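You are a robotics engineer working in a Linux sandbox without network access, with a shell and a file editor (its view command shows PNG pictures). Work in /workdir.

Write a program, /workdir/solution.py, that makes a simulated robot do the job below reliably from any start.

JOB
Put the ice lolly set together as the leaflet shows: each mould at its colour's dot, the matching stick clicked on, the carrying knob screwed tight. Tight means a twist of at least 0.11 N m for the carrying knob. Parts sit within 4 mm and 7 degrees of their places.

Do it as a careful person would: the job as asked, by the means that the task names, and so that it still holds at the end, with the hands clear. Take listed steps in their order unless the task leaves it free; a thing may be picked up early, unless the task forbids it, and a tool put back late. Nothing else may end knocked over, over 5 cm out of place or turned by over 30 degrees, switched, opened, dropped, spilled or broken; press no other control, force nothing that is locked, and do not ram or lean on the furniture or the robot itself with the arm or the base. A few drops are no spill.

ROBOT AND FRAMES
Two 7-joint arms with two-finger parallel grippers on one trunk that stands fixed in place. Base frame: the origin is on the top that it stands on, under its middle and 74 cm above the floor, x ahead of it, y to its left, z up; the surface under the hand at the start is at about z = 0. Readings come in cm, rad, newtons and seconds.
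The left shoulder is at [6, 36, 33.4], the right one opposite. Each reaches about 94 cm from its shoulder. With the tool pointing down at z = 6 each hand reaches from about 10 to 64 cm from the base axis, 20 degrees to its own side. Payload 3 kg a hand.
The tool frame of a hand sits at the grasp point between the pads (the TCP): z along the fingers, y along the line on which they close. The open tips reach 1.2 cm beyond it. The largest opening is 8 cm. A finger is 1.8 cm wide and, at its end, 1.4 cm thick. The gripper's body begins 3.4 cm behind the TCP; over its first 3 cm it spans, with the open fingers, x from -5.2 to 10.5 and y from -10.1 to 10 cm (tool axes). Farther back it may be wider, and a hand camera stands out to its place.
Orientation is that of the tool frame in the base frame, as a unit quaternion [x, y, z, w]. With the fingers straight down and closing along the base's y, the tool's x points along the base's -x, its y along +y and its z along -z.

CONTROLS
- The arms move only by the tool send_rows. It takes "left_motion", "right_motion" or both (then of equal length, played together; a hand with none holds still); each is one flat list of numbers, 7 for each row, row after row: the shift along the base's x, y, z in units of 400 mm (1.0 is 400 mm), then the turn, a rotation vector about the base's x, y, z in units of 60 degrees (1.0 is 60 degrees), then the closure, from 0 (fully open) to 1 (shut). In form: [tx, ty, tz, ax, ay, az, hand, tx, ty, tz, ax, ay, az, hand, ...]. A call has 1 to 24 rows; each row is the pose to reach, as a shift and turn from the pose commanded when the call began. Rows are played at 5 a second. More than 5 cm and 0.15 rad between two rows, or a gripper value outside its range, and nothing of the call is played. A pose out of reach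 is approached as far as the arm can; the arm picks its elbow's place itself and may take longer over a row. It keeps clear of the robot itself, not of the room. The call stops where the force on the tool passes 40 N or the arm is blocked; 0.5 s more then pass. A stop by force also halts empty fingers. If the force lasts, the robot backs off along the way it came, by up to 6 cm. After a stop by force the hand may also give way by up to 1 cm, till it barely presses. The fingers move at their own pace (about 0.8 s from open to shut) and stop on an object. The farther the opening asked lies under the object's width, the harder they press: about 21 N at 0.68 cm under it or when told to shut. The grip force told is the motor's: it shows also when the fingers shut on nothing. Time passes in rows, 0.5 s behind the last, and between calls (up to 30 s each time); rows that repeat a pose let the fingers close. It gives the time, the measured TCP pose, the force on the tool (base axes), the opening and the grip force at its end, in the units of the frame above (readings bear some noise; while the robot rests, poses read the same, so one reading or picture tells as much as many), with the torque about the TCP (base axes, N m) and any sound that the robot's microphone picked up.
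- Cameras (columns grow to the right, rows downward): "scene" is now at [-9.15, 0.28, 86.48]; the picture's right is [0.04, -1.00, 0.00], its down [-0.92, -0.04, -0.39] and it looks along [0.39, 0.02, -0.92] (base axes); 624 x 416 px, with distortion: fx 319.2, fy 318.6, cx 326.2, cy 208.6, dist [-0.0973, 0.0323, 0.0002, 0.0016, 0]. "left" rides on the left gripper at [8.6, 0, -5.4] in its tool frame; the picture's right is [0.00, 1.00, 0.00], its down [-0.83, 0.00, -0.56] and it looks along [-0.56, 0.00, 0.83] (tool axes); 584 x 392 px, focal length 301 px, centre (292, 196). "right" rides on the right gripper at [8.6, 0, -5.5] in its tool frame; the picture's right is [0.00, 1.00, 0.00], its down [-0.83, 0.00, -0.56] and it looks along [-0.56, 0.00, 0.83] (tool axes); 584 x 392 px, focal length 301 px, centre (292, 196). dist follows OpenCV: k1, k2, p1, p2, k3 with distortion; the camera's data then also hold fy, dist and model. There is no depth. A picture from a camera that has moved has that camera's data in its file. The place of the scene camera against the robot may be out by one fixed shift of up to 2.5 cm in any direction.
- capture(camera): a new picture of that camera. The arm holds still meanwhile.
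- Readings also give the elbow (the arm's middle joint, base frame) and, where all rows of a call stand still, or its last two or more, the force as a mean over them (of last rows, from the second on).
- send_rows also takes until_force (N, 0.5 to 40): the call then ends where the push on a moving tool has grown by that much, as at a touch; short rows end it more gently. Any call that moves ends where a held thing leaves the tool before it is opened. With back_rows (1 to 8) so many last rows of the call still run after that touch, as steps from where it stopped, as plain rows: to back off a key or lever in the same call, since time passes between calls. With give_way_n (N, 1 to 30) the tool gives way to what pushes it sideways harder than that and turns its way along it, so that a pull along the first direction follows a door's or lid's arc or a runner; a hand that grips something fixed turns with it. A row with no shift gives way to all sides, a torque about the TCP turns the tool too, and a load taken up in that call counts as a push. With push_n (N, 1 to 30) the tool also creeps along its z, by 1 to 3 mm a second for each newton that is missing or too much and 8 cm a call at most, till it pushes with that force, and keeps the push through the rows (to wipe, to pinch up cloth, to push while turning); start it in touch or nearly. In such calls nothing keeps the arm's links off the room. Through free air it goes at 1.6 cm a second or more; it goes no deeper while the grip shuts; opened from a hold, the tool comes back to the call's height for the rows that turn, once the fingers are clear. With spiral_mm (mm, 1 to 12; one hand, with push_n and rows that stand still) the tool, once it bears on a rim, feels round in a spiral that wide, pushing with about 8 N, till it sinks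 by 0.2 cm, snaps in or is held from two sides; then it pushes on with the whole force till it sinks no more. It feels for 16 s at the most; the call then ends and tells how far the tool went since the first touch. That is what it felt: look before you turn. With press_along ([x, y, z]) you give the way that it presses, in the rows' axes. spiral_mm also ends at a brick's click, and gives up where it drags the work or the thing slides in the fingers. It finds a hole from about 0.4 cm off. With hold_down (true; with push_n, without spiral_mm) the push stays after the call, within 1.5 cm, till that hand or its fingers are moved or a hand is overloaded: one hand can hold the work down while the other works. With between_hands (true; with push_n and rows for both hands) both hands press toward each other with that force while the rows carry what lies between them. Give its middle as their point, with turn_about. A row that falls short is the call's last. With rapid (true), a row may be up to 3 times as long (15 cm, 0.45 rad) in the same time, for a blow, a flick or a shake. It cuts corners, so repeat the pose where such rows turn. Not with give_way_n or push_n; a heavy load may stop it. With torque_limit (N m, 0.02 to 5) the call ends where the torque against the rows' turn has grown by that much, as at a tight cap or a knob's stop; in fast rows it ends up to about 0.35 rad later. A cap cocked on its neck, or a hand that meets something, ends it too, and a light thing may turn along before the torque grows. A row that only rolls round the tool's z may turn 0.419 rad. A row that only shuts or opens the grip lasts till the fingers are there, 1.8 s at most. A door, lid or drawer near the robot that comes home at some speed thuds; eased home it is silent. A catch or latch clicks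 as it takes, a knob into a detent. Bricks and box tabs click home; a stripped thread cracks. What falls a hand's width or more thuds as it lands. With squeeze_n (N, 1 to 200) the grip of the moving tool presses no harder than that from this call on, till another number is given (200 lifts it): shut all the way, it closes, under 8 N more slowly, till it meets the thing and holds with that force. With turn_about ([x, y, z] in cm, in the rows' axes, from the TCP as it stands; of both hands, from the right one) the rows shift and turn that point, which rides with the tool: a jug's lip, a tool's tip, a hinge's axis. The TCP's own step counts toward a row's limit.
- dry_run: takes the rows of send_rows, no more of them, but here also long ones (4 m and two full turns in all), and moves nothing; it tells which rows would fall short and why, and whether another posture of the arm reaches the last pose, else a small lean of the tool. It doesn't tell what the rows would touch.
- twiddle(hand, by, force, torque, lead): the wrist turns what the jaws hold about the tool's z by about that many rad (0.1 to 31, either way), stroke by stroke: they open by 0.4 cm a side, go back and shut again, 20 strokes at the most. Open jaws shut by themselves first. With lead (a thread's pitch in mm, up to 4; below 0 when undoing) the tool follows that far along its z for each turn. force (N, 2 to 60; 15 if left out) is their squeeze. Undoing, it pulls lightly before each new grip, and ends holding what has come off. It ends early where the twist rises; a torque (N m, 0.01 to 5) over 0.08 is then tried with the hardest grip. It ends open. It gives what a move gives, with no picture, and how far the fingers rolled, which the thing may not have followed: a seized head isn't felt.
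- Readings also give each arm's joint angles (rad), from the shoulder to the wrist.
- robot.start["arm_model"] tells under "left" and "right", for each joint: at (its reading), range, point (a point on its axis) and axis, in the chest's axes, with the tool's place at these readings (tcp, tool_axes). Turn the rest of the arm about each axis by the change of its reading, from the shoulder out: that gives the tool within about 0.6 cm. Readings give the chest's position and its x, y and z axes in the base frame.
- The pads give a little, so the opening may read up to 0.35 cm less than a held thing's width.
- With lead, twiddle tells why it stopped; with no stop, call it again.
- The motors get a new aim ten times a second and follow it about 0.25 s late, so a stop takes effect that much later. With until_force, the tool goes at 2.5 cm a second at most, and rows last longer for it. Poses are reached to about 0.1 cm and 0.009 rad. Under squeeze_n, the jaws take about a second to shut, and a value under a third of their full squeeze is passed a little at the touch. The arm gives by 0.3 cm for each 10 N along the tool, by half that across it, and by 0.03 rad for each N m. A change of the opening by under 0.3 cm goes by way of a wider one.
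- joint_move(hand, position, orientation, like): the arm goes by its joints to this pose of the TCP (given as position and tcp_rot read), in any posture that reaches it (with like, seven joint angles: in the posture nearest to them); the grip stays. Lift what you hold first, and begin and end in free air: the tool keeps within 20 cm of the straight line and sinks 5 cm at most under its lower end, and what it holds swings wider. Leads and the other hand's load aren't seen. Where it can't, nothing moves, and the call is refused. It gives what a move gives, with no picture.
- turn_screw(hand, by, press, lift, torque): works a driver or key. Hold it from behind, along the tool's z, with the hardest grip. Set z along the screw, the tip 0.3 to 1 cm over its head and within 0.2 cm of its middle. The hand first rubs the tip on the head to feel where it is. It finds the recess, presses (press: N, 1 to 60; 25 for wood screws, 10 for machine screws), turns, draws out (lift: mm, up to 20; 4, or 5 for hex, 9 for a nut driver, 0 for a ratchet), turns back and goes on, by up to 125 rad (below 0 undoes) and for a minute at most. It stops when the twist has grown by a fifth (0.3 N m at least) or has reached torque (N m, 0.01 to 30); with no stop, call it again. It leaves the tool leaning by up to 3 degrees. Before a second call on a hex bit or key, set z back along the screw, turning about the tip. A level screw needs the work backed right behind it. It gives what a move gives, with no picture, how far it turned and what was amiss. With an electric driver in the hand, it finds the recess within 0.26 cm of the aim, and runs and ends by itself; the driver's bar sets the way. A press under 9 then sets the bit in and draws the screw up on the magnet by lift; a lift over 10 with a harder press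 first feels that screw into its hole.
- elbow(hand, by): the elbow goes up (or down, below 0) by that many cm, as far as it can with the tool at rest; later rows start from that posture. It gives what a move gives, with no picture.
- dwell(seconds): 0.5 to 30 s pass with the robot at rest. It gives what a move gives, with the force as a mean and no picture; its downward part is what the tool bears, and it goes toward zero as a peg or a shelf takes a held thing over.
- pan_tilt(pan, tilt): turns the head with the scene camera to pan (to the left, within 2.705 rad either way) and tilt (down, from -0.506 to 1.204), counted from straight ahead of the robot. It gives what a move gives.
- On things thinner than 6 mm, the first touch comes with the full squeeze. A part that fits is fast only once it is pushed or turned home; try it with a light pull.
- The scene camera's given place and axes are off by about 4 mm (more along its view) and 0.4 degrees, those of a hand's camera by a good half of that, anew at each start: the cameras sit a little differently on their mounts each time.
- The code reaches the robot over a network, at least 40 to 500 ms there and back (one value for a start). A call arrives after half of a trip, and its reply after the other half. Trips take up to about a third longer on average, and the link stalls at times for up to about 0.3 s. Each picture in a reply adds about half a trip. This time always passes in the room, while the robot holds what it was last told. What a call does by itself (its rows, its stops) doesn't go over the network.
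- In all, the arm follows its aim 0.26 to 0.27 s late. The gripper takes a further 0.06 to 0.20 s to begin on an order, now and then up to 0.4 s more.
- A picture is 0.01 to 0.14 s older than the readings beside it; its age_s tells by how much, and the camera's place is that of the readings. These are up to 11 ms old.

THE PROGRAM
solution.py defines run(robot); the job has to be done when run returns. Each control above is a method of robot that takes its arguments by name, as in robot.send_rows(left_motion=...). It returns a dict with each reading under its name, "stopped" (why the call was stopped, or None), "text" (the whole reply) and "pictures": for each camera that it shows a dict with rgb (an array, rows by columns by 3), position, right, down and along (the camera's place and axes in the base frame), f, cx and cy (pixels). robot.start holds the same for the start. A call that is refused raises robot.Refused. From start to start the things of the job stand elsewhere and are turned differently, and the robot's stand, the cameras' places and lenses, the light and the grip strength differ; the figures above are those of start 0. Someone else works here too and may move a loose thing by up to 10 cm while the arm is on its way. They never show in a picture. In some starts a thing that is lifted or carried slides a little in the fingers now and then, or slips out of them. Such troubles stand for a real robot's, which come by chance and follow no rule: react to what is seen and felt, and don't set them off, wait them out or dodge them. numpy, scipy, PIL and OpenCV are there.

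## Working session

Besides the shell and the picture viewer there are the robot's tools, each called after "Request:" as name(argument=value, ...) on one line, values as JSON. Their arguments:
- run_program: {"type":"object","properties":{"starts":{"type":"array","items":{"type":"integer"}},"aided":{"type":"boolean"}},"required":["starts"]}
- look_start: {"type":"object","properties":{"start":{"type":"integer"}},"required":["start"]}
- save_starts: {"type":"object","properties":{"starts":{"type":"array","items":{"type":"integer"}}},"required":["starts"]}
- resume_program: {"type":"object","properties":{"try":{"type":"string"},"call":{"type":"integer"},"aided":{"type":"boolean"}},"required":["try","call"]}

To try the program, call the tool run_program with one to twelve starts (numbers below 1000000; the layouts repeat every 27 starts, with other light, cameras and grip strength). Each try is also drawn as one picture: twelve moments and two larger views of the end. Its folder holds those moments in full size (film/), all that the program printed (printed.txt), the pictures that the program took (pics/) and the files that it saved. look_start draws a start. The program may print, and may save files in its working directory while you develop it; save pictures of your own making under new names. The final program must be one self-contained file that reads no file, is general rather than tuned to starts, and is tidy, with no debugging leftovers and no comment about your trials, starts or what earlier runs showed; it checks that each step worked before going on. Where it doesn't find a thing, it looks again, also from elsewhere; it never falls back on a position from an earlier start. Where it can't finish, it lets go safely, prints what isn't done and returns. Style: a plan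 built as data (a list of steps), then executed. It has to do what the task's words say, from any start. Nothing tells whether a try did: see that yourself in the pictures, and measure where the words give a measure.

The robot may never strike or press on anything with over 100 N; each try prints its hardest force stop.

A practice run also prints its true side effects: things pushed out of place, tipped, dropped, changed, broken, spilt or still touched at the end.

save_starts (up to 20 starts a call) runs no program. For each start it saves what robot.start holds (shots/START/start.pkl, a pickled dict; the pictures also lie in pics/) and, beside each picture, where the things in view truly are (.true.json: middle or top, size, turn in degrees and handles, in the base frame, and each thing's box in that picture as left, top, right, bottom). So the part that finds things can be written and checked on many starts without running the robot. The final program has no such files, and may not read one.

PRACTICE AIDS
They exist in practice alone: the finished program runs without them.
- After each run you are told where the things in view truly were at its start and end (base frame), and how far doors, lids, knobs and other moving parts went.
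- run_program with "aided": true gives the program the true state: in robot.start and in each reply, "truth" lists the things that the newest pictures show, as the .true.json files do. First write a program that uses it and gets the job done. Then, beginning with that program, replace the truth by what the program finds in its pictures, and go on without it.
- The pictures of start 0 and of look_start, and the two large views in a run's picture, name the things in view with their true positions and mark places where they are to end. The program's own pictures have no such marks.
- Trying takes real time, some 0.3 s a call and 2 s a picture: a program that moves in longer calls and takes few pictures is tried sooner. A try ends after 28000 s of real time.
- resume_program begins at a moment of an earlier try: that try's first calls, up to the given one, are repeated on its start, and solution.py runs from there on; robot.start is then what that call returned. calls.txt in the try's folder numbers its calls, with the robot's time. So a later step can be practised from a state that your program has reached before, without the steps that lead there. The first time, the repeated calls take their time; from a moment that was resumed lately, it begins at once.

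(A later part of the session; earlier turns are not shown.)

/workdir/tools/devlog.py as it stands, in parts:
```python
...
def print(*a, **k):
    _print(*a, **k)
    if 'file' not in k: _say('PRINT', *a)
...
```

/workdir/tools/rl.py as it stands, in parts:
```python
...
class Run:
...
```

```bash
cd /workdir && for r in 018_start15 018_start24 018_start6 019_start15 020_start15; do echo == $r; grep -h "stroke\|slow\|step" runs/$r/printed.txt | cut -c1-210 | head -24; done
```

```text
== 018_start15
first stroke [24.74  0.32 15.41] h 0.7 q7 -1.17 T [0.25, 0.0, 0.0] F -1.9 o 3.03 K [ 0.1  0.1 11.1] -128.0 1 R -48.0 stopped in row 2 (right hand): the torque grew by the amount asked; th 
stroke 0 [24.81  0.79 15.32] h 0.61 q7 1.8 T [-0.2, -0.06, 0.04] F 7.8 o 3.01 K [-0.1  0.  11. ] -55.0 1 R -52.0  
stroke 1 [24.96  0.37 14.82] h 0.11 q7 1.8 T [-0.28, 0.18, -0.03] F 7.3 o 3.05 K [-0.1  0.  10.9] 5.0 1 R -53.0  
stroke 2 [24.8   0.47 14.39] h -0.32 q7 1.8 T [-0.27, 0.12, -0.03] F 7.6 o 3.06 K [ 0.   0.  10.7] 65.0 0 R -53.0  
slow 0 [24.87  0.43 13.99] h -0.72 q7 1.67 T [0.19, 0.01, 0.02] F 7.0 o 3.06 K [ 0.   0.1 10.6] 133.0 0 R -53.0  
slow 1 [24.97  0.4  13.2 ] h -1.51 q7 1.88 T [-0.24, 0.06, 0.0] F 8.4 o 1.27 K [ 0.   0.  10.5] -145.0 0 R -55.0  
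slow 2 [24.94  0.33 12.76] h -1.95 q7 1.75 T [-0.05, 0.02, -0.01] F 7.4 o 1.2 K [-0.1  0.  10.4] -77.0 0 R -55.0  
slow 3 [25.02  0.22 12.37] h -2.34 q7 1.88 T [-0.07, 0.05, 0.0] F 8.5 o 1.22 K [ 0.   0.  10.3] 6.0 0 R -55.0  
step 0 [24.84  0.22 12.1 ] h -2.61 q7 0.4 T [-0.01, 0.07, -0.01] F 3.5 o 1.21 K [ 0.   0.  10.3] 16.0 0 R -55.0  
step 1 [24.83  0.23 12.1 ] h -2.61 q7 0.5 T [-0.03, 0.03, -0.02] F 2.7 o 1.21 K [ 0.   0.  10.3] 10.0 0 R -55.0  
step 2 [24.82  0.24 12.09] h -2.62 q7 0.6 T [0.01, 0.05, 0.02] F 3.3 o 1.21 K [ 0.   0.  10.3] 4.0 0 R -55.0  
step 3 [24.81  0.23 12.09] h -2.62 q7 0.7 T [-0.06, 0.19, -0.02] F 3.6 o 1.21 K [ 0.   0.  10.3] -1.0 0 R -55.0  
step 4 [24.81  0.23 12.09] h -2.62 q7 0.79 T [-0.02, 0.07, 0.0] F 2.8 o 1.21 K [ 0.   0.  10.3] -7.0 0 R -55.0  
step 5 [24.8   0.24 12.09] h -2.62 q7 0.9 T [-0.05, 0.0, 0.0] F 3.4 o 1.21 K [ 0.   0.  10.3] -13.0 0 R -55.0  
step 6 [24.8   0.25 12.09] h -2.62 q7 0.99 T [0.01, -0.02, -0.02] F 0.6 o 1.21 K [ 0.   0.  10.3] -18.0 0 R -55.0  
step 7 [24.87  0.2  12.09] h -2.62 q7 1.09 T [-0.04, 0.02, 0.02] F -0.3 o 1.21 K [ 0.   0.  10.3] -24.0 0 R -55.0  
step 8 [24.86  0.21 12.09] h -2.62 q7 1.2 T [-0.03, 0.02, 0.03] F 2.5 o 1.21 K [ 0.   0.  10.3] -30.0 0 R -55.0  
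step 9 [24.87  0.21 12.09] h -2.62 q7 1.3 T [0.0, 0.01, 0.03] F 3.0 o 1.21 K [ 0.   0.  10.3] -36.0 0 R -55.0  
step 10 [24.87  0.22 12.09] h -2.62 q7 1.4 T [0.0, 0.03, -0.03] F 3.3 o 1.21 K [ 0.   0.  10.3] -41.0 0 R -55.0  
step 11 [24.87  0.2  12.08] h -2.63 q7 1.5 T [-0.03, 0.03, 0.06] F 2.7 o 1.21 K [ 0.   0.  10.3] -47.0 0 R -55.0  
== 018_start24
first stroke [35.02 -4.96 15.23] h 0.77 q7 1.83 T [-0.19, 0.16, 0.0] F 6.3 o 3.02 K [ 0.  0. 11.] 105.0 0 R 25.0  
stroke 0 [35.03 -5.01 15.36] h 0.9 q7 1.82 T [-0.2, 0.08, 0.0] F 9.2 o 3.04 K [ 0.   0.  10.8] 165.0 0 R 25.0  
stroke 1 [35.02 -4.92 14.92] h 0.46 q7 1.83 T [-0.11, 0.06, -0.01] F 8.5 o 3.05 K [ 0.   0.1 10.7] -135.0 0 R 25.0  
stroke 2 [34.98 -4.91 14.52] h 0.06 q7 1.83 T [-0.2, 0.1, -0.06] F 7.9 o 3.06 K [ 0.   0.  10.6] -75.0 0 R 25.0  
slow 0 [34.97 -4.81 14.15] h -0.31 q7 1.71 T [-0.27, 0.08, -0.03] F 7.8 o 3.05 K [ 0.   0.  10.5] -7.0 0 R 25.0  
slow 1 [35.06 -4.8  13.65] h -0.81 q7 1.87 T [0.25, -0.2, 0.0] F 8.3 o 3.05 K [ 0.   0.  10.4] 72.0 0 R 25.0  
slow 2 [35.22 -4.52 13.75] h -0.71 q7 1.87 T [-0.06, 0.05, 0.03] F 9.0 o 3.11 K [ 0.   0.  10.4] -29.0 0 R 23.0  
slow 3 [35.43 -4.51 13.7 ] h -0.76 q7 -3.18 T [-0.07, -0.04, -0.02] F 1.4 o 0.0 K [ 0.   0.  10.4] -112.0 0 R 34.0 stopped in row 3 (right hand): the torque grew by the amount asked; th 
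step 0 [35.42 -4.48 13.71] h -0.75 q7 -3.08 T [-0.02, -0.03, 0.0] F 3.3 o 0.0 K [ 0.   0.  10.4] -112.0 0 R 34.0  
step 1 [35.45 -4.43 13.69] h -0.77 q7 -2.99 T [-0.04, 0.0, 0.04] F 2.3 o 0.0 K [ 0.   0.  10.4] -112.0 0 R 34.0  
step 2 [35.46 -4.46 13.73] h -0.73 q7 -2.89 T [-0.04, 0.0, -0.04] F 0.5 o 0.0 K [ 0.   0.  10.4] -112.0 0 R 34.0  
step 3 [35.44 -4.42 13.71] h -0.75 q7 -2.79 T [-0.03, -0.01, -0.01] F 3.5 o 0.0 K [ 0.   0.  10.4] -112.0 0 R 34.0  
step 4 [35.52 -4.44 13.73] h -0.73 q7 -2.68 T [-0.01, -0.02, 0.01] F 2.2 o 0.0 K [ 0.   0.  10.4] -112.0 0 R 34.0  
step 5 [35.51 -4.46 13.73] h -0.73 q7 -2.58 T [0.03, 0.0, -0.01] F 2.3 o 0.0 K [ 0.   0.  10.4] -112.0 0 R 34.0  
step 6 [35.52 -4.49 13.72] h -0.74 q7 -2.48 T [-0.02, -0.02, 0.0] F 3.2 o 0.0 K [ 0.   0.  10.4] -112.0 0 R 34.0  
step 7 [35.49 -4.49 13.69] h -0.77 q7 -2.39 T [0.01, -0.02, 0.04] F 2.6 o 0.0 K [ 0.   0.  10.4] -112.0 0 R 34.0  
step 8 [35.41 -4.53 13.73] h -0.73 q7 -2.29 T [0.0, 0.02, 0.01] F -0.5 o 0.0 K [ 0.   0.  10.4] -112.0 0 R 34.0  
step 9 [35.45 -4.5  13.71] h -0.75 q7 -2.19 T [-0.04, 0.01, 0.03] F 2.3 o 0.0 K [ 0.   0.  10.4] -112.0 0 R 34.0  
step 10 [35.44 -4.49 13.71] h -0.75 q7 -2.09 T [0.05, 0.04, 0.01] F 0.8 o 0.0 K [ 0.   0.  10.4] -112.0 0 R 34.0  
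step 11 [35.45 -4.49 13.71] h -0.75 q7 -1.99 T [0.01, 0.0, -0.02] F 0.4 o 0.0 K [ 0.   0.  10.4] -112.0 0 R 34.0  
== 018_start6
first stroke [ 28.04 -10.68  15.22] h 0.64 q7 0.16 T [-0.07, -0.12, 0.01] F -0.3 o 3.03 K [ 0.  0. 11.] 173.0 0 R 168.0 stopped in row 3 (right hand): the torque grew by the amount asked; th 
stroke 0 [ 28.4  -10.09  15.19] h 0.61 q7 1.53 T [-0.05, 0.05, -0.01] F 6.4 o 3.03 K [ 0.   0.  10.9] -92.0 0 R 166.0  
stroke 1 [ 28.5  -10.37  14.75] h 0.17 q7 1.5 T [0.02, 0.14, 0.02] F 3.6 o 3.05 K [ 0.   0.  10.8] -2.0 0 R 165.0  
stroke 2 [ 28.48 -10.31  14.36] h -0.22 q7 1.55 T [-0.03, 0.06, 0.0] F 6.4 o 3.04 K [ 0.   0.  10.7] 85.0 0 R 165.0  
slow 0 [ 28.44 -10.27  14.02] h -0.56 q7 1.78 T [-0.02, 0.02, -0.01] F 5.9 o 3.05 K [ 0.   0.  10.6] 161.0 0 R 165.0  
slow 1 [ 28.44 -10.22  13.72] h -0.86 q7 1.79 T [-0.03, -0.17, -0.03] F 7.4 o 3.05 K [ 0.   0.  10.5] -111.0 0 R 165.0  
slow 2 [ 28.57 -10.29  13.11] h -1.47 q7 1.68 T [-0.25, 0.19, 0.03] F 8.0 o 1.2 K [ 0.   0.  10.4] -44.0 0 R 165.0  
slow 3 [ 28.49 -10.2   10.31] h -4.27 q7 -2.06 T [-0.02, -0.03, -0.01] F 0.4 o 0.02 K [ 0.   0.  10.4] -172.0 0 R 173.0 stopped in row 12 (right hand): the torque grew by the amount asked; t 
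step 0 [ 28.51 -10.22  10.35] h -4.23 q7 -1.96 T [-0.06, -0.08, 0.08] F 0.0 o 0.02 K [ 0.1  0.  10.4] -172.0 0 R 173.0  
step 1 [ 28.57 -10.17  10.35] h -4.23 q7 -1.86 T [-0.05, -0.22, 0.09] F 1.7 o 0.02 K [ 0.1  0.  10.4] -172.0 0 R 173.0  
step 2 [ 28.53 -10.2   10.29] h -4.29 q7 -1.76 T [-0.04, -0.13, 0.08] F 1.7 o 0.02 K [ 0.  -0.1 10.4] -172.0 0 R 173.0  
step 3 [ 28.5  -10.16  10.34] h -4.24 q7 -1.65 T [-0.01, -0.11, 0.06] F 1.8 o 0.02 K [ 0.   0.  10.4] -172.0 0 R 173.0  
step 4 [ 28.53 -10.18  10.37] h -4.21 q7 -1.56 T [-0.13, -0.14, 0.13] F 1.2 o 0.02 K [ 0.  -0.1 10.4] -172.0 1 R 172.0  
step 5 [ 28.47 -10.21  10.4 ] h -4.18 q7 -1.47 T [-0.06, -0.03, 0.05] F 0.8 o 0.02 K [ 0.  -0.1 10.5] -172.0 1 R 172.0  
step 6 [ 28.56 -10.14  10.4 ] h -4.18 q7 -1.37 T [-0.06, -0.04, 0.07] F 0.8 o 0.02 K [-0.1 -0.1 10.5] -173.0 1 R 171.0  
step 7 [ 28.48 -10.07  10.4 ] h -4.18 q7 -1.27 T [-0.09, -0.15, 0.11] F 2.0 o 0.02 K [ 0.  -0.2 10.6] -173.0 2 R 171.0  
step 8 [ 28.41 -10.1   10.38] h -4.2 q7 -1.15 T [-0.11, -0.16, 0.14] F 2.8 o 0.02 K [-0.1 -0.5 10.8] -173.0 4 R 171.0  
step 9 [ 28.45 -10.12  10.31] h -4.27 q7 -1.08 T [-0.11, -0.18, 0.1] F 1.2 o 0.02 K [-0.1 -0.7 10.9] -173.0 5 R 171.0  
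step 10 [ 28.44 -10.12  10.29] h -4.29 q7 -0.98 T [-0.05, -0.09, 0.09] F 0.6 o 0.02 K [-0.1 -0.9 11.1] -173.0 7 R 171.0  
step 11 [ 28.43 -10.21  10.35] h -4.23 q7 -0.87 T [-0.06, -0.01, 0.08] F 1.3 o 0.02 K [-0.2 -1.2 11.2] -173.0 9 R 171.0  
== 019_start15
stroke 0 by 5.51 [24.6  -0.01 15.37] q7 1.83 T [0.02, -0.04, -0.01] F [1.6, 1.5, 0.3] o 3.04 K (array([24.6,  0. , 10.9]), -88.0) R (array([24.6,  0. ,  3.2]), -47.0)  
stroke 1 by 4.64 [24.65 -0.02 15.27] q7 1.74 T [-0.01, -0.07, -0.02] F [-1.2, -0.3, -0.5] o 3.04 K (array([24.7, -0.1, 10.8]), 7.0) R (array([24.7, -0.1,  3.2]), -49.0)  
stroke 2 by 4.81 [24.67  0.05 15.15] q7 1.84 T [0.0, 0.04, 0.0] F [-1.2, -0.5, 0.3] o 3.03 K (array([24.7,  0. , 10.7]), 91.0) R (array([24.7,  0. ,  3.2]), -53.0)  
stroke 3 by 4.64 [24.62  0.09 15.08] q7 1.76 T [0.0, -0.1, 0.0] F [0.1, -0.2, 0.5] o 3.05 K (array([24.6,  0.1, 10.6]), -175.0) R (array([24.6,  0.1,  3.2]), -55.0)  
stroke 4 by 4.81 [24.58  0.03 15.01] q7 1.86 T [-0.07, 0.05, 0.01] F [0.1, -0.8, 4.7] o 3.08 K (array([24.6,  0. , 10.5]), -91.0) R (array([24.6,  0. ,  3.2]), -55.0)  
stroke 5 by 4.64 [24.67  0.01 14.88] q7 1.78 T [-0.06, -0.11, -0.01] F [0.7, 0.3, 3.1] o 3.06 K (array([24.7, -0.1, 10.4]), 4.0) R (array([24.7, -0.1,  3.2]), -55.0)  
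stroke 6 by 4.81 [24.63  0.04 14.73] q7 1.89 T [-0.05, 0.0, 0.04] F [-0.6, -1.3, -0.3] o 3.04 K (array([24.6,  0.1, 10.3]), 88.0) R (array([24.6,  0.1,  3.2]), -66.0)  
stroke 7 by 5.16 [24.65  0.   14.72] q7 1.81 T [-0.01, 0.01, 0.02] F [0.6, 1.1, -0.4] o 3.05 K (array([24.7,  0. , 10.4]), 153.0) R (array([24.7,  0. ,  3.3]), -159.0)  
stroke 8 by 4.64 [24.67  0.05 14.66] q7 -2.38 T [0.04, -0.01, 0.03] F [-0.5, 1.4, -0.2] o 3.06 K (array([24.7,  0.1, 10.3]), 124.0) R (array([24.7,  0.1,  3.2]), -162.0) stopped in row 4 (right hand): the torqu
step 0 [24.59 -0.05 14.52] q7 -3.23 T [0.02, 0.01, 0.08] F [1.6, -0.6, -0.4] o 3.06 K (array([24.6,  0. , 10.3]), 120.0) R (array([24.6,  0. ,  3.2]), -163.0)  
step 1 [24.54 -0.03 14.52] q7 -3.16 T [0.0, 0.02, 0.13] F [-0.3, -0.4, -0.8] o 3.06 K (array([24.5,  0.1, 10.3]), 115.0) R (array([24.5,  0.1,  3.2]), -164.0)  
step 2 [24.54 -0.03 14.52] q7 -3.1 T [0.01, -0.04, 0.15] F [-0.7, -0.1, 1.2] o 3.06 K (array([24.5,  0.1, 10.3]), 111.0) R (array([24.5,  0.1,  3.2]), -164.0)  
step 3 [24.64 -0.07 14.53] q7 -3.03 T [0.02, 0.02, 0.03] F [-0.9, 0.7, -0.8] o 3.06 K (array([24.6,  0. , 10.3]), 106.0) R (array([24.6,  0. ,  3.2]), -169.0)  
step 4 [24.63 -0.09 14.56] q7 -2.97 T [0.0, -0.04, 0.0] F [0.6, 0.9, 0.0] o 3.06 K (array([24.6,  0. , 10.3]), 101.0) R (array([24.6,  0. ,  3.2]), -173.0)  
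step 5 [24.6  -0.1  14.58] q7 -2.91 T [0.02, 0.01, 0.0] F [0.6, 0.3, -0.7] o 3.06 K (array([24.6,  0. , 10.3]), 97.0) R (array([24.6,  0. ,  3.2]), -178.0)  
step 6 [24.54 -0.02 14.56] q7 -2.83 T [0.0, 0.04, -0.06] F [1.3, 0.7, -0.1] o 3.06 K (array([24.6,  0.1, 10.3]), 92.0) R (array([24.6,  0.1,  3.2]), 177.0)  
step 7 [24.51  0.   14.58] q7 -2.77 T [-0.03, 0.03, 0.02] F [0.2, -0.2, -0.8] o 3.06 K (array([24.6,  0.1, 10.3]), 87.0) R (array([24.6,  0.1,  3.2]), 173.0)  
step 8 [24.5  -0.03 14.56] q7 -2.71 T [0.0, 0.0, 0.02] F [-0.3, 0.2, -0.3] o 3.06 K (array([24.6,  0. , 10.3]), 83.0) R (array([24.6,  0. ,  3.2]), 168.0)  
step 9 [24.52  0.08 14.59] q7 -2.65 T [0.02, -0.02, -0.04] F [-0.2, -0.5, -1.0] o 3.06 K (array([24.6,  0.2, 10.3]), 78.0) R (array([24.6,  0.1,  3.2]), 164.0)  
step 10 [24.55  0.01 14.55] q7 -2.59 T [0.01, 0.03, -0.02] F [0.4, -0.6, -0.2] o 3.06 K (array([24.6,  0.1, 10.3]), 74.0) R (array([24.6,  0.1,  3.2]), 159.0)  
step 11 [24.55 -0.01 14.57] q7 -2.52 T [0.03, -0.02, -0.01] F [-0.3, -0.7, 0.3] o 3.06 K (array([24.6,  0.1, 10.3]), 69.0) R (array([24.6,  0.1,  3.2]), 154.0)  
step 12 [24.53  0.06 14.61] q7 -2.46 T [0.03, 0.03, -0.01] F [-0.7, 0.0, 0.7] o 3.06 K (array([24.6,  0.1, 10.4]), 64.0) R (array([24.6,  0.1,  3.2]), 150.0)  
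step 13 [24.61  0.05 14.65] q7 -2.4 T [0.01, -0.02, -0.02] F [-0.1, 0.2, 0.7] o 3.06 K (array([24.7,  0.1, 10.4]), 60.0) R (array([24.7,  0.1,  3.3]), 145.0)  
== 020_start15
stroke [24.6   0.06 14.87] q7 -0.04 T -0.05 F [-3.5, -6.3, 9.7] o 3.06 K 10.3 -102.0 R -100.0 rel 2.0  
step 0 [24.64  0.11 14.86] q7 -3.06 T -0.02 F [-1.8, -4.4, 11.1] o 3.02 K 10.3 -108.0 R -100.0 rel 8.0  
step 1 [24.65  0.11 14.86] q7 -2.93 T -0.01 F [-2.8, -4.4, 12.8] o 3.02 K 10.3 -115.0 R -100.0 rel 15.0  
step 2 [24.65  0.11 14.85] q7 -2.82 T -0.02 F [-2.7, -3.4, 11.2] o 3.02 K 10.3 -122.0 R -100.0 rel 22.0  
step 3 [24.66  0.12 14.85] q7 -2.69 T -0.01 F [-3.2, -3.2, 11.1] o 3.02 K 10.3 -129.0 R -100.0 rel 29.0  
step 4 [24.65  0.12 14.85] q7 -2.57 T 0.01 F [-2.0, -3.1, 11.0] o 3.02 K 10.3 -136.0 R -100.0 rel 36.0  
step 5 [24.66  0.13 14.84] q7 -2.45 T 0.0 F [-2.6, -3.0, 11.0] o 3.02 K 10.3 -143.0 R -100.0 rel 43.0  
step 6 [24.66  0.13 14.84] q7 -2.33 T 0.03 F [-3.1, -6.2, 14.6] o 3.02 K 10.3 -150.0 R -100.0 rel 50.0  
step 7 [24.66  0.13 14.84] q7 -2.21 T 0.0 F [-3.7, -3.2, 11.8] o 3.02 K 10.3 -157.0 R -100.0 rel 57.0  
step 8 [24.54  0.06 14.6 ] q7 -2.09 T 0.05 F [-2.2, -4.3, 12.4] o 3.07 K 10.3 -163.0 R -100.0 rel 63.0  
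step 9 [24.55  0.08 14.6 ] q7 -1.96 T 0.09 F [-1.3, -4.0, 11.7] o 3.07 K 10.3 -170.0 R -100.0 rel 70.0  
step 10 [24.57  0.1  14.61] q7 -1.84 T 0.11 F [-2.4, -5.2, 14.1] o 3.07 K 10.3 -177.0 R -100.0 rel 77.0  
step 11 [24.57  0.1  14.61] q7 -1.73 T 0.19 F [-0.9, -3.2, 13.2] o 3.07 K 10.3 176.0 R -100.0 rel 84.0  
step 12 [24.58  0.11 14.6 ] q7 -1.61 T 0.54 F [-1.5, -2.3, 10.1] o 3.07 K 10.3 171.0 R -100.0 rel 89.0  
step 13 [24.57  0.1  14.53] q7 -1.49 T 0.41 F [0.3, -2.0, 12.2] o 3.05 K 10.3 171.0 R -100.0 rel 89.0  
step 14 [24.57  0.1  14.49] q7 -1.38 T 0.64 F [-1.9, -2.5, 12.9] o 3.05 K 10.3 171.0 R -100.0 rel 89.0  
step 15 [24.59  0.15 14.44] q7 -1.26 T 0.61 F [-2.9, -2.8, 13.8] o 3.05 K 10.3 170.0 R -100.0 rel 90.0  
step 16 [24.47  0.07 14.48] q7 -1.15 T 0.48 F [-2.6, -2.4, 12.7] o 3.01 K 10.3 170.0 R -100.0 rel 90.0  
step 17 [24.48  0.08 14.45] q7 -1.02 T 0.7 F [-1.0, -2.4, 10.5] o 3.04 K 10.3 170.0 R -100.0 rel 90.0  
step 18 [24.48  0.12 14.41] q7 -0.91 T 0.52 F [-0.8, -0.4, 9.7] o 3.04 K 10.3 170.0 R -100.0 rel 90.0  
step 19 [24.49  0.14 14.38] q7 -0.79 T 0.58 F [-1.9, 1.1, 12.3] o 3.04 K 10.3 170.0 R -100.0 rel 90.0  
step 20 [24.51  0.12 14.36] q7 -0.68 T 0.62 F [-1.2, -0.6, 10.6] o 3.05 K 10.3 170.0 R -100.0 rel 90.0  
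step 21 [24.53  0.17 14.33] q7 -0.55 T 0.42 F [1.3, -1.7, 11.9] o 3.05 K 10.3 170.0 R -100.0 rel 90.0  
step 22 [24.55  0.13 14.3 ] q7 -0.44 T 0.65 F [0.5, 1.2, 11.5] o 3.04 K 10.3 170.0 R -100.0 rel 90.0  
```

```bash
cd /workdir && sed -n '/^\[4[5-9][0-9] /,$p' runs/021_start6/dev.txt | grep -v "o 4\.5" | grep "torque_limit\|PRINT\|Tz 0\.[1-9]" | cut -c1-170 | head -60; ls runs/021_start6
```

```text
[455 868s]    send_rows left [ 28.5  -10.31  14.93] o 3.04 F [-2.2, -2.3, 6.9] Tz -0.01 {'torque_limit': 0.2}    
[461 881s]    send_rows left [ 28.48 -10.28  14.88] o 3.05 F [-2.7, 2.2, 10.4] Tz -0.06 {'torque_limit': 0.2}    
[467 893s]    send_rows left [ 28.46 -10.19  14.72] o 3.07 F [-0.6, 0.0, 0.7] Tz 0.13 {'torque_limit': 0.2} stopped in row 15 (left hand): the torque grew by the amount a
[468 894s]    send_rows left [ 28.46 -10.2   14.71] o 3.07 F [-1.2, 0.3, 2.9] Tz 0.15     
[474 903s]    send_rows left [ 28.55 -10.22  14.94] o 3.06 F [0.4, 0.4, 0.0] Tz 0.14 {'torque_limit': 0.2} stopped in row 2 (left hand): the torque grew by the amount ask
[475 904s]    send_rows left [ 28.56 -10.22  14.93] o 3.06 F [-1.6, -0.8, 4.6] Tz 0.18     
[481 911s]    send_rows left [ 28.44 -10.21  14.79] o 3.04 F [0.2, 0.6, 0.8] Tz 0.04 {'torque_limit': 0.2} stopped in row 2 (left hand): the torque grew by the amount ask
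[482 913s]    send_rows left [ 28.44 -10.17  14.79] o 3.04 F [-1.6, -1.5, 2.0] Tz 0.15     
[488 920s]    send_rows left [ 28.5  -10.22  14.84] o 3.07 F [-0.3, -2.1, 0.0] Tz 0.12 {'torque_limit': 0.2} stopped in row 2 (left hand): the torque grew by the amount a
[489 921s]    send_rows left [ 28.43 -10.18  14.83] o 3.07 F [-0.3, -0.8, 4.3] Tz 0.16     
[495 927s]    send_rows left [ 28.51 -10.09  14.82] o 3.03 F [1.2, 1.4, 1.3] Tz 0.07 {'torque_limit': 0.2} stopped in row 2 (left hand): the torque grew by the amount ask
[496 929s]    send_rows left [ 28.5  -10.2   14.81] o 3.03 F [2.4, -0.3, 2.6] Tz 0.19     
[502 935s]    send_rows left [ 28.37 -10.2   14.85] o 3.03 F [0.1, 0.3, -0.6] Tz 0.17 {'torque_limit': 0.2} stopped in row 2 (left hand): the torque grew by the amount as
[503 937s]    send_rows left [ 28.37 -10.21  14.85] o 3.03 F [-2.2, 2.2, 5.0] Tz 0.15     
[509 944s]    send_rows left [ 28.5  -10.29  14.85] o 3.08 F [-2.2, 0.2, 1.0] Tz 0.14 {'torque_limit': 0.2} stopped in row 2 (left hand): the torque grew by the amount as
[510 946s]    send_rows left [ 28.5  -10.33  14.85] o 3.08 F [-2.1, 4.2, 5.2] Tz 0.18     
[516 952s]    send_rows left [ 28.5  -10.24  14.8 ] o 3.06 F [0.4, 1.0, 0.1] Tz 0.04 {'torque_limit': 0.2} stopped in row 2 (left hand): the torque grew by the amount ask
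[517 954s]    send_rows left [ 28.51 -10.28  14.79] o 3.06 F [-0.2, 2.1, 4.2] Tz 0.19     
[523 960s]    send_rows left [ 28.46 -10.19  14.69] o 3.09 F [-1.3, -0.3, -1.1] Tz 0.06 {'torque_limit': 0.2} stopped in row 2 (left hand): the torque grew by the amount 
[524 962s]    send_rows left [ 28.47 -10.23  14.7 ] o 3.09 F [-1.4, 3.0, 4.3] Tz 0.19     
[527 966s] PRINT Trying to screw the carrying knob tight: the knob is not where it was.
[564 1032s]    send_rows left [ 28.55 -10.25  14.78] o 3.07 F [-0.1, 1.1, -0.2] Tz 0.06 {'torque_limit': 0.2} stopped in row 2 (left hand): the torque grew by the amount 
[565 1034s]    send_rows left [ 28.59 -10.21  14.78] o 3.07 F [-1.5, 1.2, 2.9] Tz 0.18     
[571 1040s]    send_rows left [ 28.54 -10.23  14.89] o 3.07 F [0.6, 0.6, -0.1] Tz 0.12 {'torque_limit': 0.2} stopped in row 2 (left hand): the torque grew by the amount a
[572 1041s]    send_rows left [ 28.55 -10.23  14.89] o 3.07 F [-1.3, 1.8, 4.9] Tz 0.16     
[578 1048s]    send_rows left [ 28.48 -10.26  14.79] o 3.07 F [-0.1, 0.3, 0.5] Tz 0.03 {'torque_limit': 0.2} stopped in row 2 (left hand): the torque grew by the amount a
[579 1049s]    send_rows left [ 28.47 -10.26  14.79] o 3.07 F [-0.1, 1.8, 4.8] Tz 0.18     
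[585 1056s]    send_rows left [ 28.5  -10.24  14.81] o 3.04 F [-0.7, -1.4, -0.5] Tz 0.03 {'torque_limit': 0.2} stopped in row 2 (left hand): the torque grew by the amount
[586 1058s]    send_rows left [ 28.49 -10.24  14.8 ] o 3.04 F [-0.4, 1.8, 4.8] Tz 0.16     
[592 1064s]    send_rows left [ 28.52 -10.21  14.82] o 3.05 F [-0.9, -0.1, -0.7] Tz 0.15 {'torque_limit': 0.2} stopped in row 3 (left hand): the torque grew by the amount
[593 1066s]    send_rows left [ 28.51 -10.21  14.81] o 3.05 F [-1.1, 2.4, 5.8] Tz 0.15     
[599 1072s]    send_rows left [ 28.47 -10.29  14.76] o 3.06 F [-1.1, 0.8, 0.8] Tz 0.09 {'torque_limit': 0.2} stopped in row 2 (left hand): the torque grew by the amount a
[600 1074s]    send_rows left [ 28.46 -10.27  14.76] o 3.06 F [0.0, 1.3, 2.3] Tz 0.18     
[606 1080s]    send_rows left [ 28.48 -10.2   14.8 ] o 3.04 F [1.4, 0.3, 1.0] Tz 0.04 {'torque_limit': 0.2} stopped in row 2 (left hand): the torque grew by the amount as
[607 1081s]    send_rows left [ 28.49 -10.24  14.8 ] o 3.04 F [1.2, 4.5, 6.1] Tz 0.17     
[613 1088s]    send_rows left [ 28.54 -10.21  14.76] o 3.01 F [2.0, 1.1, -0.5] Tz 0.04 {'torque_limit': 0.2} stopped in row 2 (left hand): the torque grew by the amount a
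[614 1089s]    send_rows left [ 28.53 -10.23  14.76] o 3.01 F [0.2, 1.0, 2.2] Tz 0.14     
[620 1096s]    send_rows left [ 28.42 -10.25  14.8 ] o 3.04 F [-1.4, 0.6, 0.7] Tz 0.18 {'torque_limit': 0.2} stopped in row 3 (left hand): the torque grew by the amount a
[621 1097s]    send_rows left [ 28.48 -10.3   14.8 ] o 3.04 F [-2.2, 1.8, 2.7] Tz 0.17     
[627 1103s]    send_rows left [ 28.53 -10.27  14.88] o 3.04 F [1.7, 0.8, 0.3] Tz 0.18 {'torque_limit': 0.2} stopped in row 2 (left hand): the torque grew by the amount as
[628 1105s]    send_rows left [ 28.56 -10.26  14.89] o 3.03 F [0.0, 0.9, 2.5] Tz 0.15     
[634 1111s]    send_rows left [ 28.52 -10.25  14.87] o 3.02 F [-0.4, -0.1, 0.0] Tz 0.05 {'torque_limit': 0.2} stopped in row 2 (left hand): the torque grew by the amount 
[635 1113s]    send_rows left [ 28.52 -10.26  14.86] o 3.02 F [-0.1, 0.7, 2.3] Tz 0.13     
[641 1119s]    send_rows left [ 28.58 -10.22  14.82] o 3.04 F [-0.4, 1.3, 0.7] Tz 0.04 {'torque_limit': 0.2} stopped in row 3 (left hand): the torque grew by the amount a
[642 1121s]    send_rows left [ 28.58 -10.23  14.82] o 3.04 F [0.2, 0.8, 5.8] Tz 0.11     
[648 1128s]    send_rows left [ 28.37 -10.28  14.81] o 3.06 F [0.5, 0.2, 0.2] Tz -0.01 {'torque_limit': 0.2} stopped in row 2 (left hand): the torque grew by the amount a
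[649 1129s]    send_rows left [ 28.38 -10.26  14.8 ] o 3.06 F [0.3, 0.9, 5.0] Tz 0.39     
[653 1136s] PRINT Not done: click the yellow stick on.
calls.txt
dev.txt
film
film.png
log.pkl
pics
printed.txt
solution.py
```

```bash
cd /workdir && cat > /tmp/a.py <<'EOF'
from rl import *
R=Run('021_start6')
for k,P in enumerate(R.pics):
    if P['n']>395:
        t=P['truth']; print(k,P['n'],t.get('lolly rack',{}).get('centre'),t.get('lolly rack',{}).get('yaw'),t.get('carrying knob',{}).get('centre'),t.get('carrying knob',{}).get('yaw'))
EOF
./py /tmp/a.py; ls runs/021_start6/film; tail -5 runs/021_start6/printed.txt | cut -c1-600
```

```text
73 402 [28.1, -10.2, 3.2] 170.0 [24.9, 12.0, 10.7] -44.0
74 405 [28.1, -10.2, 3.2] 170.0 [28.3, -10.1, 19.1] -174.0
75 416 [28.4, -10.2, 3.2] 170.0 [28.4, -10.2, 11.0] 140.0
76 420 [28.4, -10.2, 3.2] 170.0 [28.4, -10.2, 11.0] 140.0
77 530 [28.5, -10.2, 3.2] 176.0 [28.5, -10.2, 10.3] -163.0
78 532 [28.5, -10.2, 3.2] 176.0 [28.5, -10.2, 10.3] -163.0
79 534 [28.5, -10.2, 3.2] 176.0 [28.5, -10.2, 10.3] -163.0
80 536 [28.5, -10.2, 3.2] 176.0 [28.5, -10.2, 10.3] -163.0
81 539 [28.5, -10.2, 3.2] 176.0 [28.5, -10.2, 10.3] -163.0
82 541 [28.5, -10.2, 3.2] 176.0 [28.5, -10.2, 10.3] -163.0
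83 543 [28.5, -10.2, 3.2] 176.0 [28.5, -10.2, 10.3] -163.0
84 545 [28.5, -10.2, 3.2] 176.0 [28.5, -10.2, 10.3] -163.0
85 548 [28.5, -10.2, 3.2] 176.0 [28.5, -10.2, 10.3] -163.0
86 550 [28.5, -10.2, 3.2] 176.0 [28.5, -10.2, 10.3] -163.0
87 553 [28.5, -10.2, 3.2] 176.0 [28.5, -10.2, 10.3] -163.0
88 555 [28.5, -10.2, 3.2] 176.0 [28.5, -10.2, 10.3] -163.0
89 559 [28.5, -10.2, 3.2] 176.0 [28.5, -10.2, 10.3] -163.0
00_0s.png
01_35s.png
02_98s.png
03_144s.png
04_205s.png
05_287s.png
06_361s.png
07_500s.png
08_695s.png
09_861s.png
10_1008s.png
11_1136s.png
Trying to click the yellow stick on: no grip that an arm can reach.
Trying to start the carrying knob on its stud: it did not go into its seat.
Trying to screw the carrying knob tight: the knob is not where it was.
Not done: click the yellow stick on.
calls 653 pics 90 cpu 154
```

View /workdir/runs/021_start6/film.png

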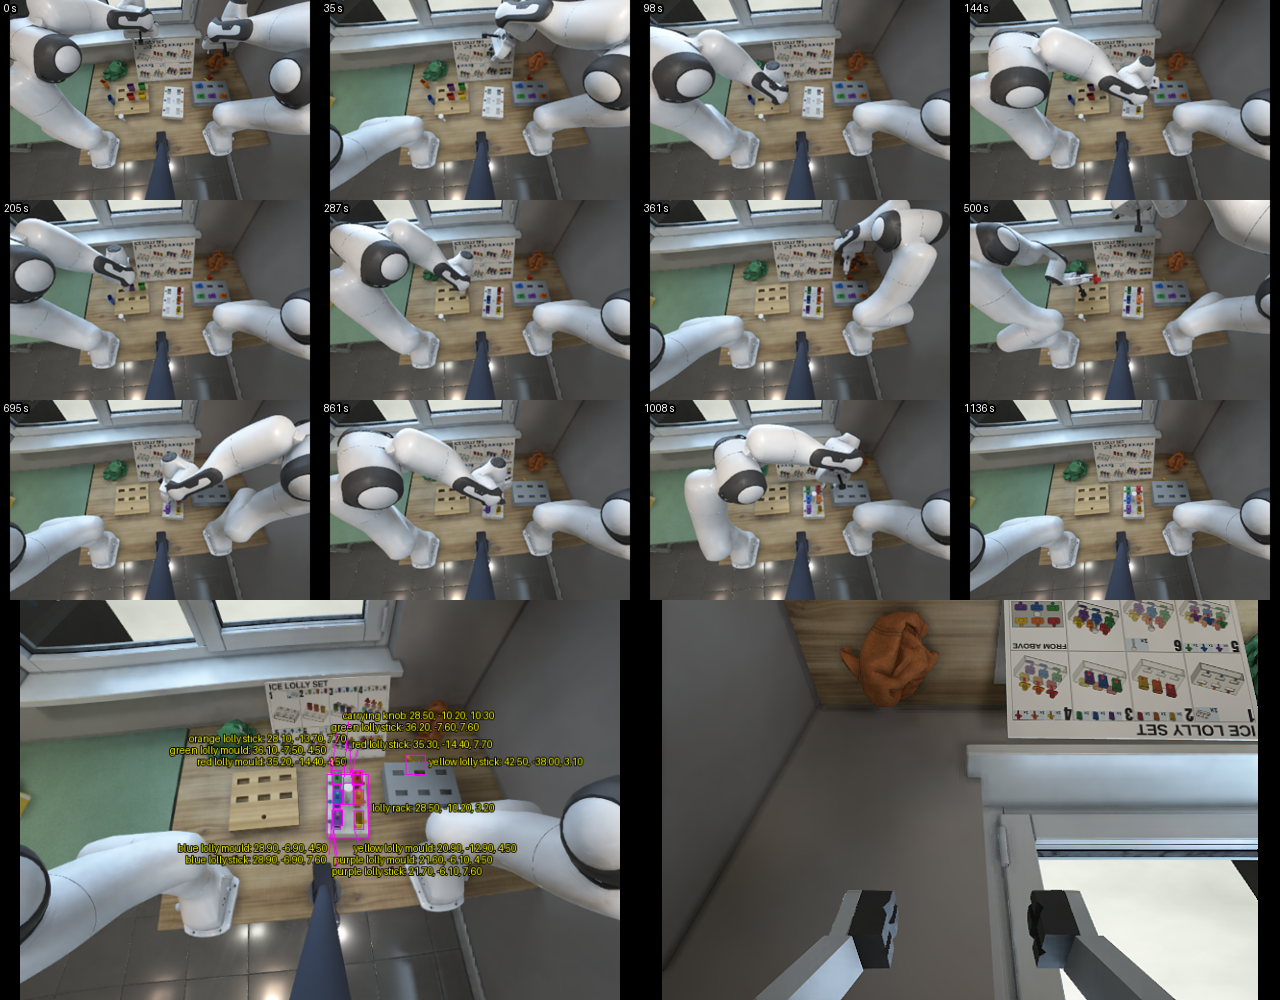

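```bash
cd /workdir && grep -n "survey\|PRINT\|pick \|refit" runs/021_start0/dev.txt | cut -c1-230 | sed -n '18,60p'; grep -h "inspect" runs/021_start*/dev.txt | awk '{print $4,$5,$6}' | sed 's/^[a-z]* \(stick\|mould\)/\1/' | awk '{k=$1; v=$2; if (v=="None" || v<0.7) print k,v}' | sort | uniq -c | sort -k2,2 -k3,3n | tr '\n' ';'
```

```text
238:[192 385s] pick orange stick left z-2.0 w0.3 p135 s0.0 k0 q[ 0.82  1.5   1.25  0.83 -1.    1.39 -1.61] (2.0s)
244:[197 396s] refit orange stick 0.96 moved [-0.13  0.04 -0.02 -0.   -0.01  0.02] ERR [-0.13  0.11 -0.1 ] tilt 119/119 yaw 1 (0.1s)
284:[229 455s] refit red stick 0.95 moved [-0.03  0.   -0.07  0.01  0.   -0.  ] ERR [ 0.01  0.01 -0.13] tilt 106/106 yaw -0 (0.1s)
288:[232 460s] refit red stick 0.88 moved [ 0.01 -0.01 -0.03 -0.   -0.01 -0.  ] ERR [ 0.06 -0.01 -0.11] tilt 108/106 yaw 0 (0.1s)
289:[232 460s] pick red stick right z0.8 w1.0 p90 s0.9 k15 q[ 0.07  0.45 -0.06  2.3  -0.7   1.05 -0.33] (1.4s)
294:[236 466s] refit red stick 0.86 moved [-0.06 -0.04 -0.1   0.06 -0.01  0.01] ERR [-0.01 -0.04 -0.17] tilt 106/106 yaw 0 (0.1s)
306:[245 482s] PRINT Trying to click the red stick on: no way for the left arm.
324:[258 520s] PRINT Trying to click the red stick on: no way for the right arm.
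325:[258 520s] PRINT Trying to click the red stick on: no way for the right arm.
326:[258 520s] PRINT Trying to click the red stick on: no way for the right arm.
327:[258 520s] PRINT Trying to click the red stick on: no way for the right arm.
359:[289 620s] survey redm:1.00 oram:1.00 yelm:1.00 grem:1.00 blum:1.00 purm:1.00 reds:0.00 oras:1.00 yels:1.00 gres:0.82 blus:0.83 purs:0.91 knok:0.74 (23.8s)
364:[293 630s] refit purple stick 0.93 moved [-0.05 -0.04 -0.02 -0.01  0.   -0.  ] ERR [ 0.03 -0.05 -0.01] tilt 119/120 yaw -1 (0.1s)
367:[295 633s] refit purple stick 0.93 moved [-0.03  0.02 -0.03  0.01  0.01  0.02] ERR [ 0.03 -0.   -0.04] tilt 119/120 yaw 2 (0.1s)
368:[295 633s] pick purple stick left z-3.4 w0.3 p120 s0.0 k0 q[ 0.88  0.59  0.51  1.98 -0.43  0.68 -1.01] (1.1s)
373:[299 643s] refit purple stick 0.00 moved [-0.24  0.15  0.08 -0.02  0.02  0.03] ERR [ 0.32 -0.57  0.06] tilt 118/120 yaw -37 (0.1s)
374:[299 643s] PRINT Trying to click the purple stick on: the purple stick is not where it was.
406:[330 707s] survey redm:1.00 oram:1.00 yelm:1.00 grem:1.00 blum:1.00 purm:1.00 reds:0.00 oras:1.00 yels:1.00 gres:0.85 blus:0.77 purs:0.93 knok:0.76 (23.8s)
411:[334 716s] refit purple stick 1.00 moved [ 0.01 -0.02  0.01 -0.01 -0.01 -0.01] ERR [-0.03 -0.07 -0.07] tilt 119/120 yaw 0 (0.1s)
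414:[336 721s] refit purple stick 0.99 moved [-0.12  0.03  0.02 -0.   -0.    0.01] ERR [-0.16 -0.02 -0.  ] tilt 119/120 yaw 3 (0.1s)
415:[336 721s] pick purple stick left z-3.4 w0.3 p120 s0.0 k0 q[ 1.1   0.49  0.29  2.09 -0.19  0.59 -0.47] (1.0s)
420:[340 727s] refit purple stick 0.00 moved [-0.01  0.03  0.   -0.01 -0.02  0.  ] ERR [-0.05 -0.02 -0.02] tilt 119/120 yaw 1 (0.1s)
421:[340 727s] PRINT Trying to click the purple stick on: the purple stick is not where it was.
452:[370 795s] survey redm:1.00 oram:1.00 yelm:1.00 grem:1.00 blum:1.00 purm:1.00 reds:0.00 oras:1.00 yels:1.00 gres:0.83 blus:0.75 purs:0.93 knok:0.77 (23.5s)
457:[374 804s] refit purple stick 1.00 moved [-0.01  0.01 -0.   -0.01 -0.   -0.01] ERR [-0.05  0.   -0.08] tilt 119/120 yaw 1 (0.1s)
460:[376 810s] refit purple stick 0.98 moved [-0.1  -0.03  0.01  0.   -0.    0.  ] ERR [-0.12 -0.04  0.  ] tilt 119/120 yaw 3 (0.1s)
461:[376 810s] pick purple stick left z-2.0 w0.3 p135 s0.0 k15 q[ 0.72  0.57  0.57  2.22 -1.14  0.22  0.13] (1.3s)
467:[381 818s] refit purple stick 1.00 moved [-0.02 -0.05 -0.05 -0.01 -0.03 -0.01] ERR [-0.04 -0.06 -0.06] tilt 119/120 yaw -0 (0.1s)
505:[411 873s] pick blue stick right z3.3 w1.2 p0 s0.0 k0 q[ 0.35 -0.07  0.26  2.75  0.04  0.46 -1.  ] (1.2s)
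509:[414 877s] refit blue stick 0.93 moved [ 0.03  0.17  0.06 -0.    0.    0.  ] ERR [ 0.05  0.19 -0.03] tilt 0/0 yaw 0 (0.1s)
532:[432 906s] refit green stick 0.98 moved [-0.02 -0.01 -0.06  0.01 -0.   -0.  ] ERR [ 0.01  0.07 -0.15] tilt 118/119 yaw -5 (0.1s)
536:[435 910s] refit green stick 0.92 moved [ 0.01 -0.06 -0.04 -0.01 -0.01  0.01] ERR [ 0.06  0.03 -0.09] tilt 120/119 yaw -0 (0.1s)
537:[435 910s] pick green stick left z0.8 w1.0 p90 s0.9 k15 q[ 1.11  0.52  0.15  2.11 -0.87  0.22 -0.84] (3.2s)
544:[441 923s] refit green stick 0.92 moved [-0.02 -0.01  0.07  0.01  0.04 -0.03] ERR [0.03 0.09 0.03] tilt 119/119 yaw -8 (0.1s)
582:[471 971s] pick knob right z4.4 w3.1 p15 s0.0 k15 q[ 0.67  1.08  0.91  1.31 -0.47  1.08  0.93] (14.6s)
588:[476 993s] refit knob 0.85 moved [-0.02 -0.02 -0.07  0.    0.    0.06] ERR [ 0.02 -0.02 -0.06] tilt 0/0 yaw 30 (0.1s)
613:[497 1046s] PRINT Trying to start the carrying knob on its stud: it is not in the fingers as it should be.
644:[527 1111s] survey redm:1.00 oram:1.00 yelm:1.00 grem:1.00 blum:1.00 purm:1.00 reds:0.89 oras:1.00 yels:1.00 gres:1.00 blus:1.00 purs:1.00 knok:0.91 (22.0s)
647:[529 1113s] refit knob 0.92 moved [ 0.03 -0.07 -0.04 -0.01 -0.01 -0.  ] ERR [ 0.05 -0.03  0.12] tilt 85/84 yaw 5 (0.1s)
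652:[533 1122s] refit knob 0.92 moved [-0.    0.03  0.01 -0.    0.    0.  ] ERR [-0.01  0.09  0.13] tilt 84/84 yaw 5 (0.1s)
653:[533 1122s] pick knob right z0.3 w1.2 p90 s0.9 k0 q[ 1.17  0.71  0.03  1.71  0.1   0.61 -1.47] (5.9s)
659:[538 1136s] refit knob 0.85 moved [ 0.07 -0.11  0.11 -0.04 -0.02 -0.  ] ERR [ 0.06 -0.05  0.23] tilt 87/84 yaw 5 (0.1s)
757:[628 1315s] PRINT Not done: click the red stick on.
      1 knob 0.24;      1 knob 0.27;      1 knob 0.32;      1 knob 0.35;      1 knob 0.4;      1 knob 0.42;      2 knob 0.44;      1 knob 0.45;      1 knob 0.56;      1 knob 0.57;      1 knob 0.58;      1 knob 0.59;      1 knob 0.65;      1 knob 0.66;      6 stick None;      1 stick 0.45;      1 stick 0.48;      1 stick 0.54;      1 stick 0.68;
```

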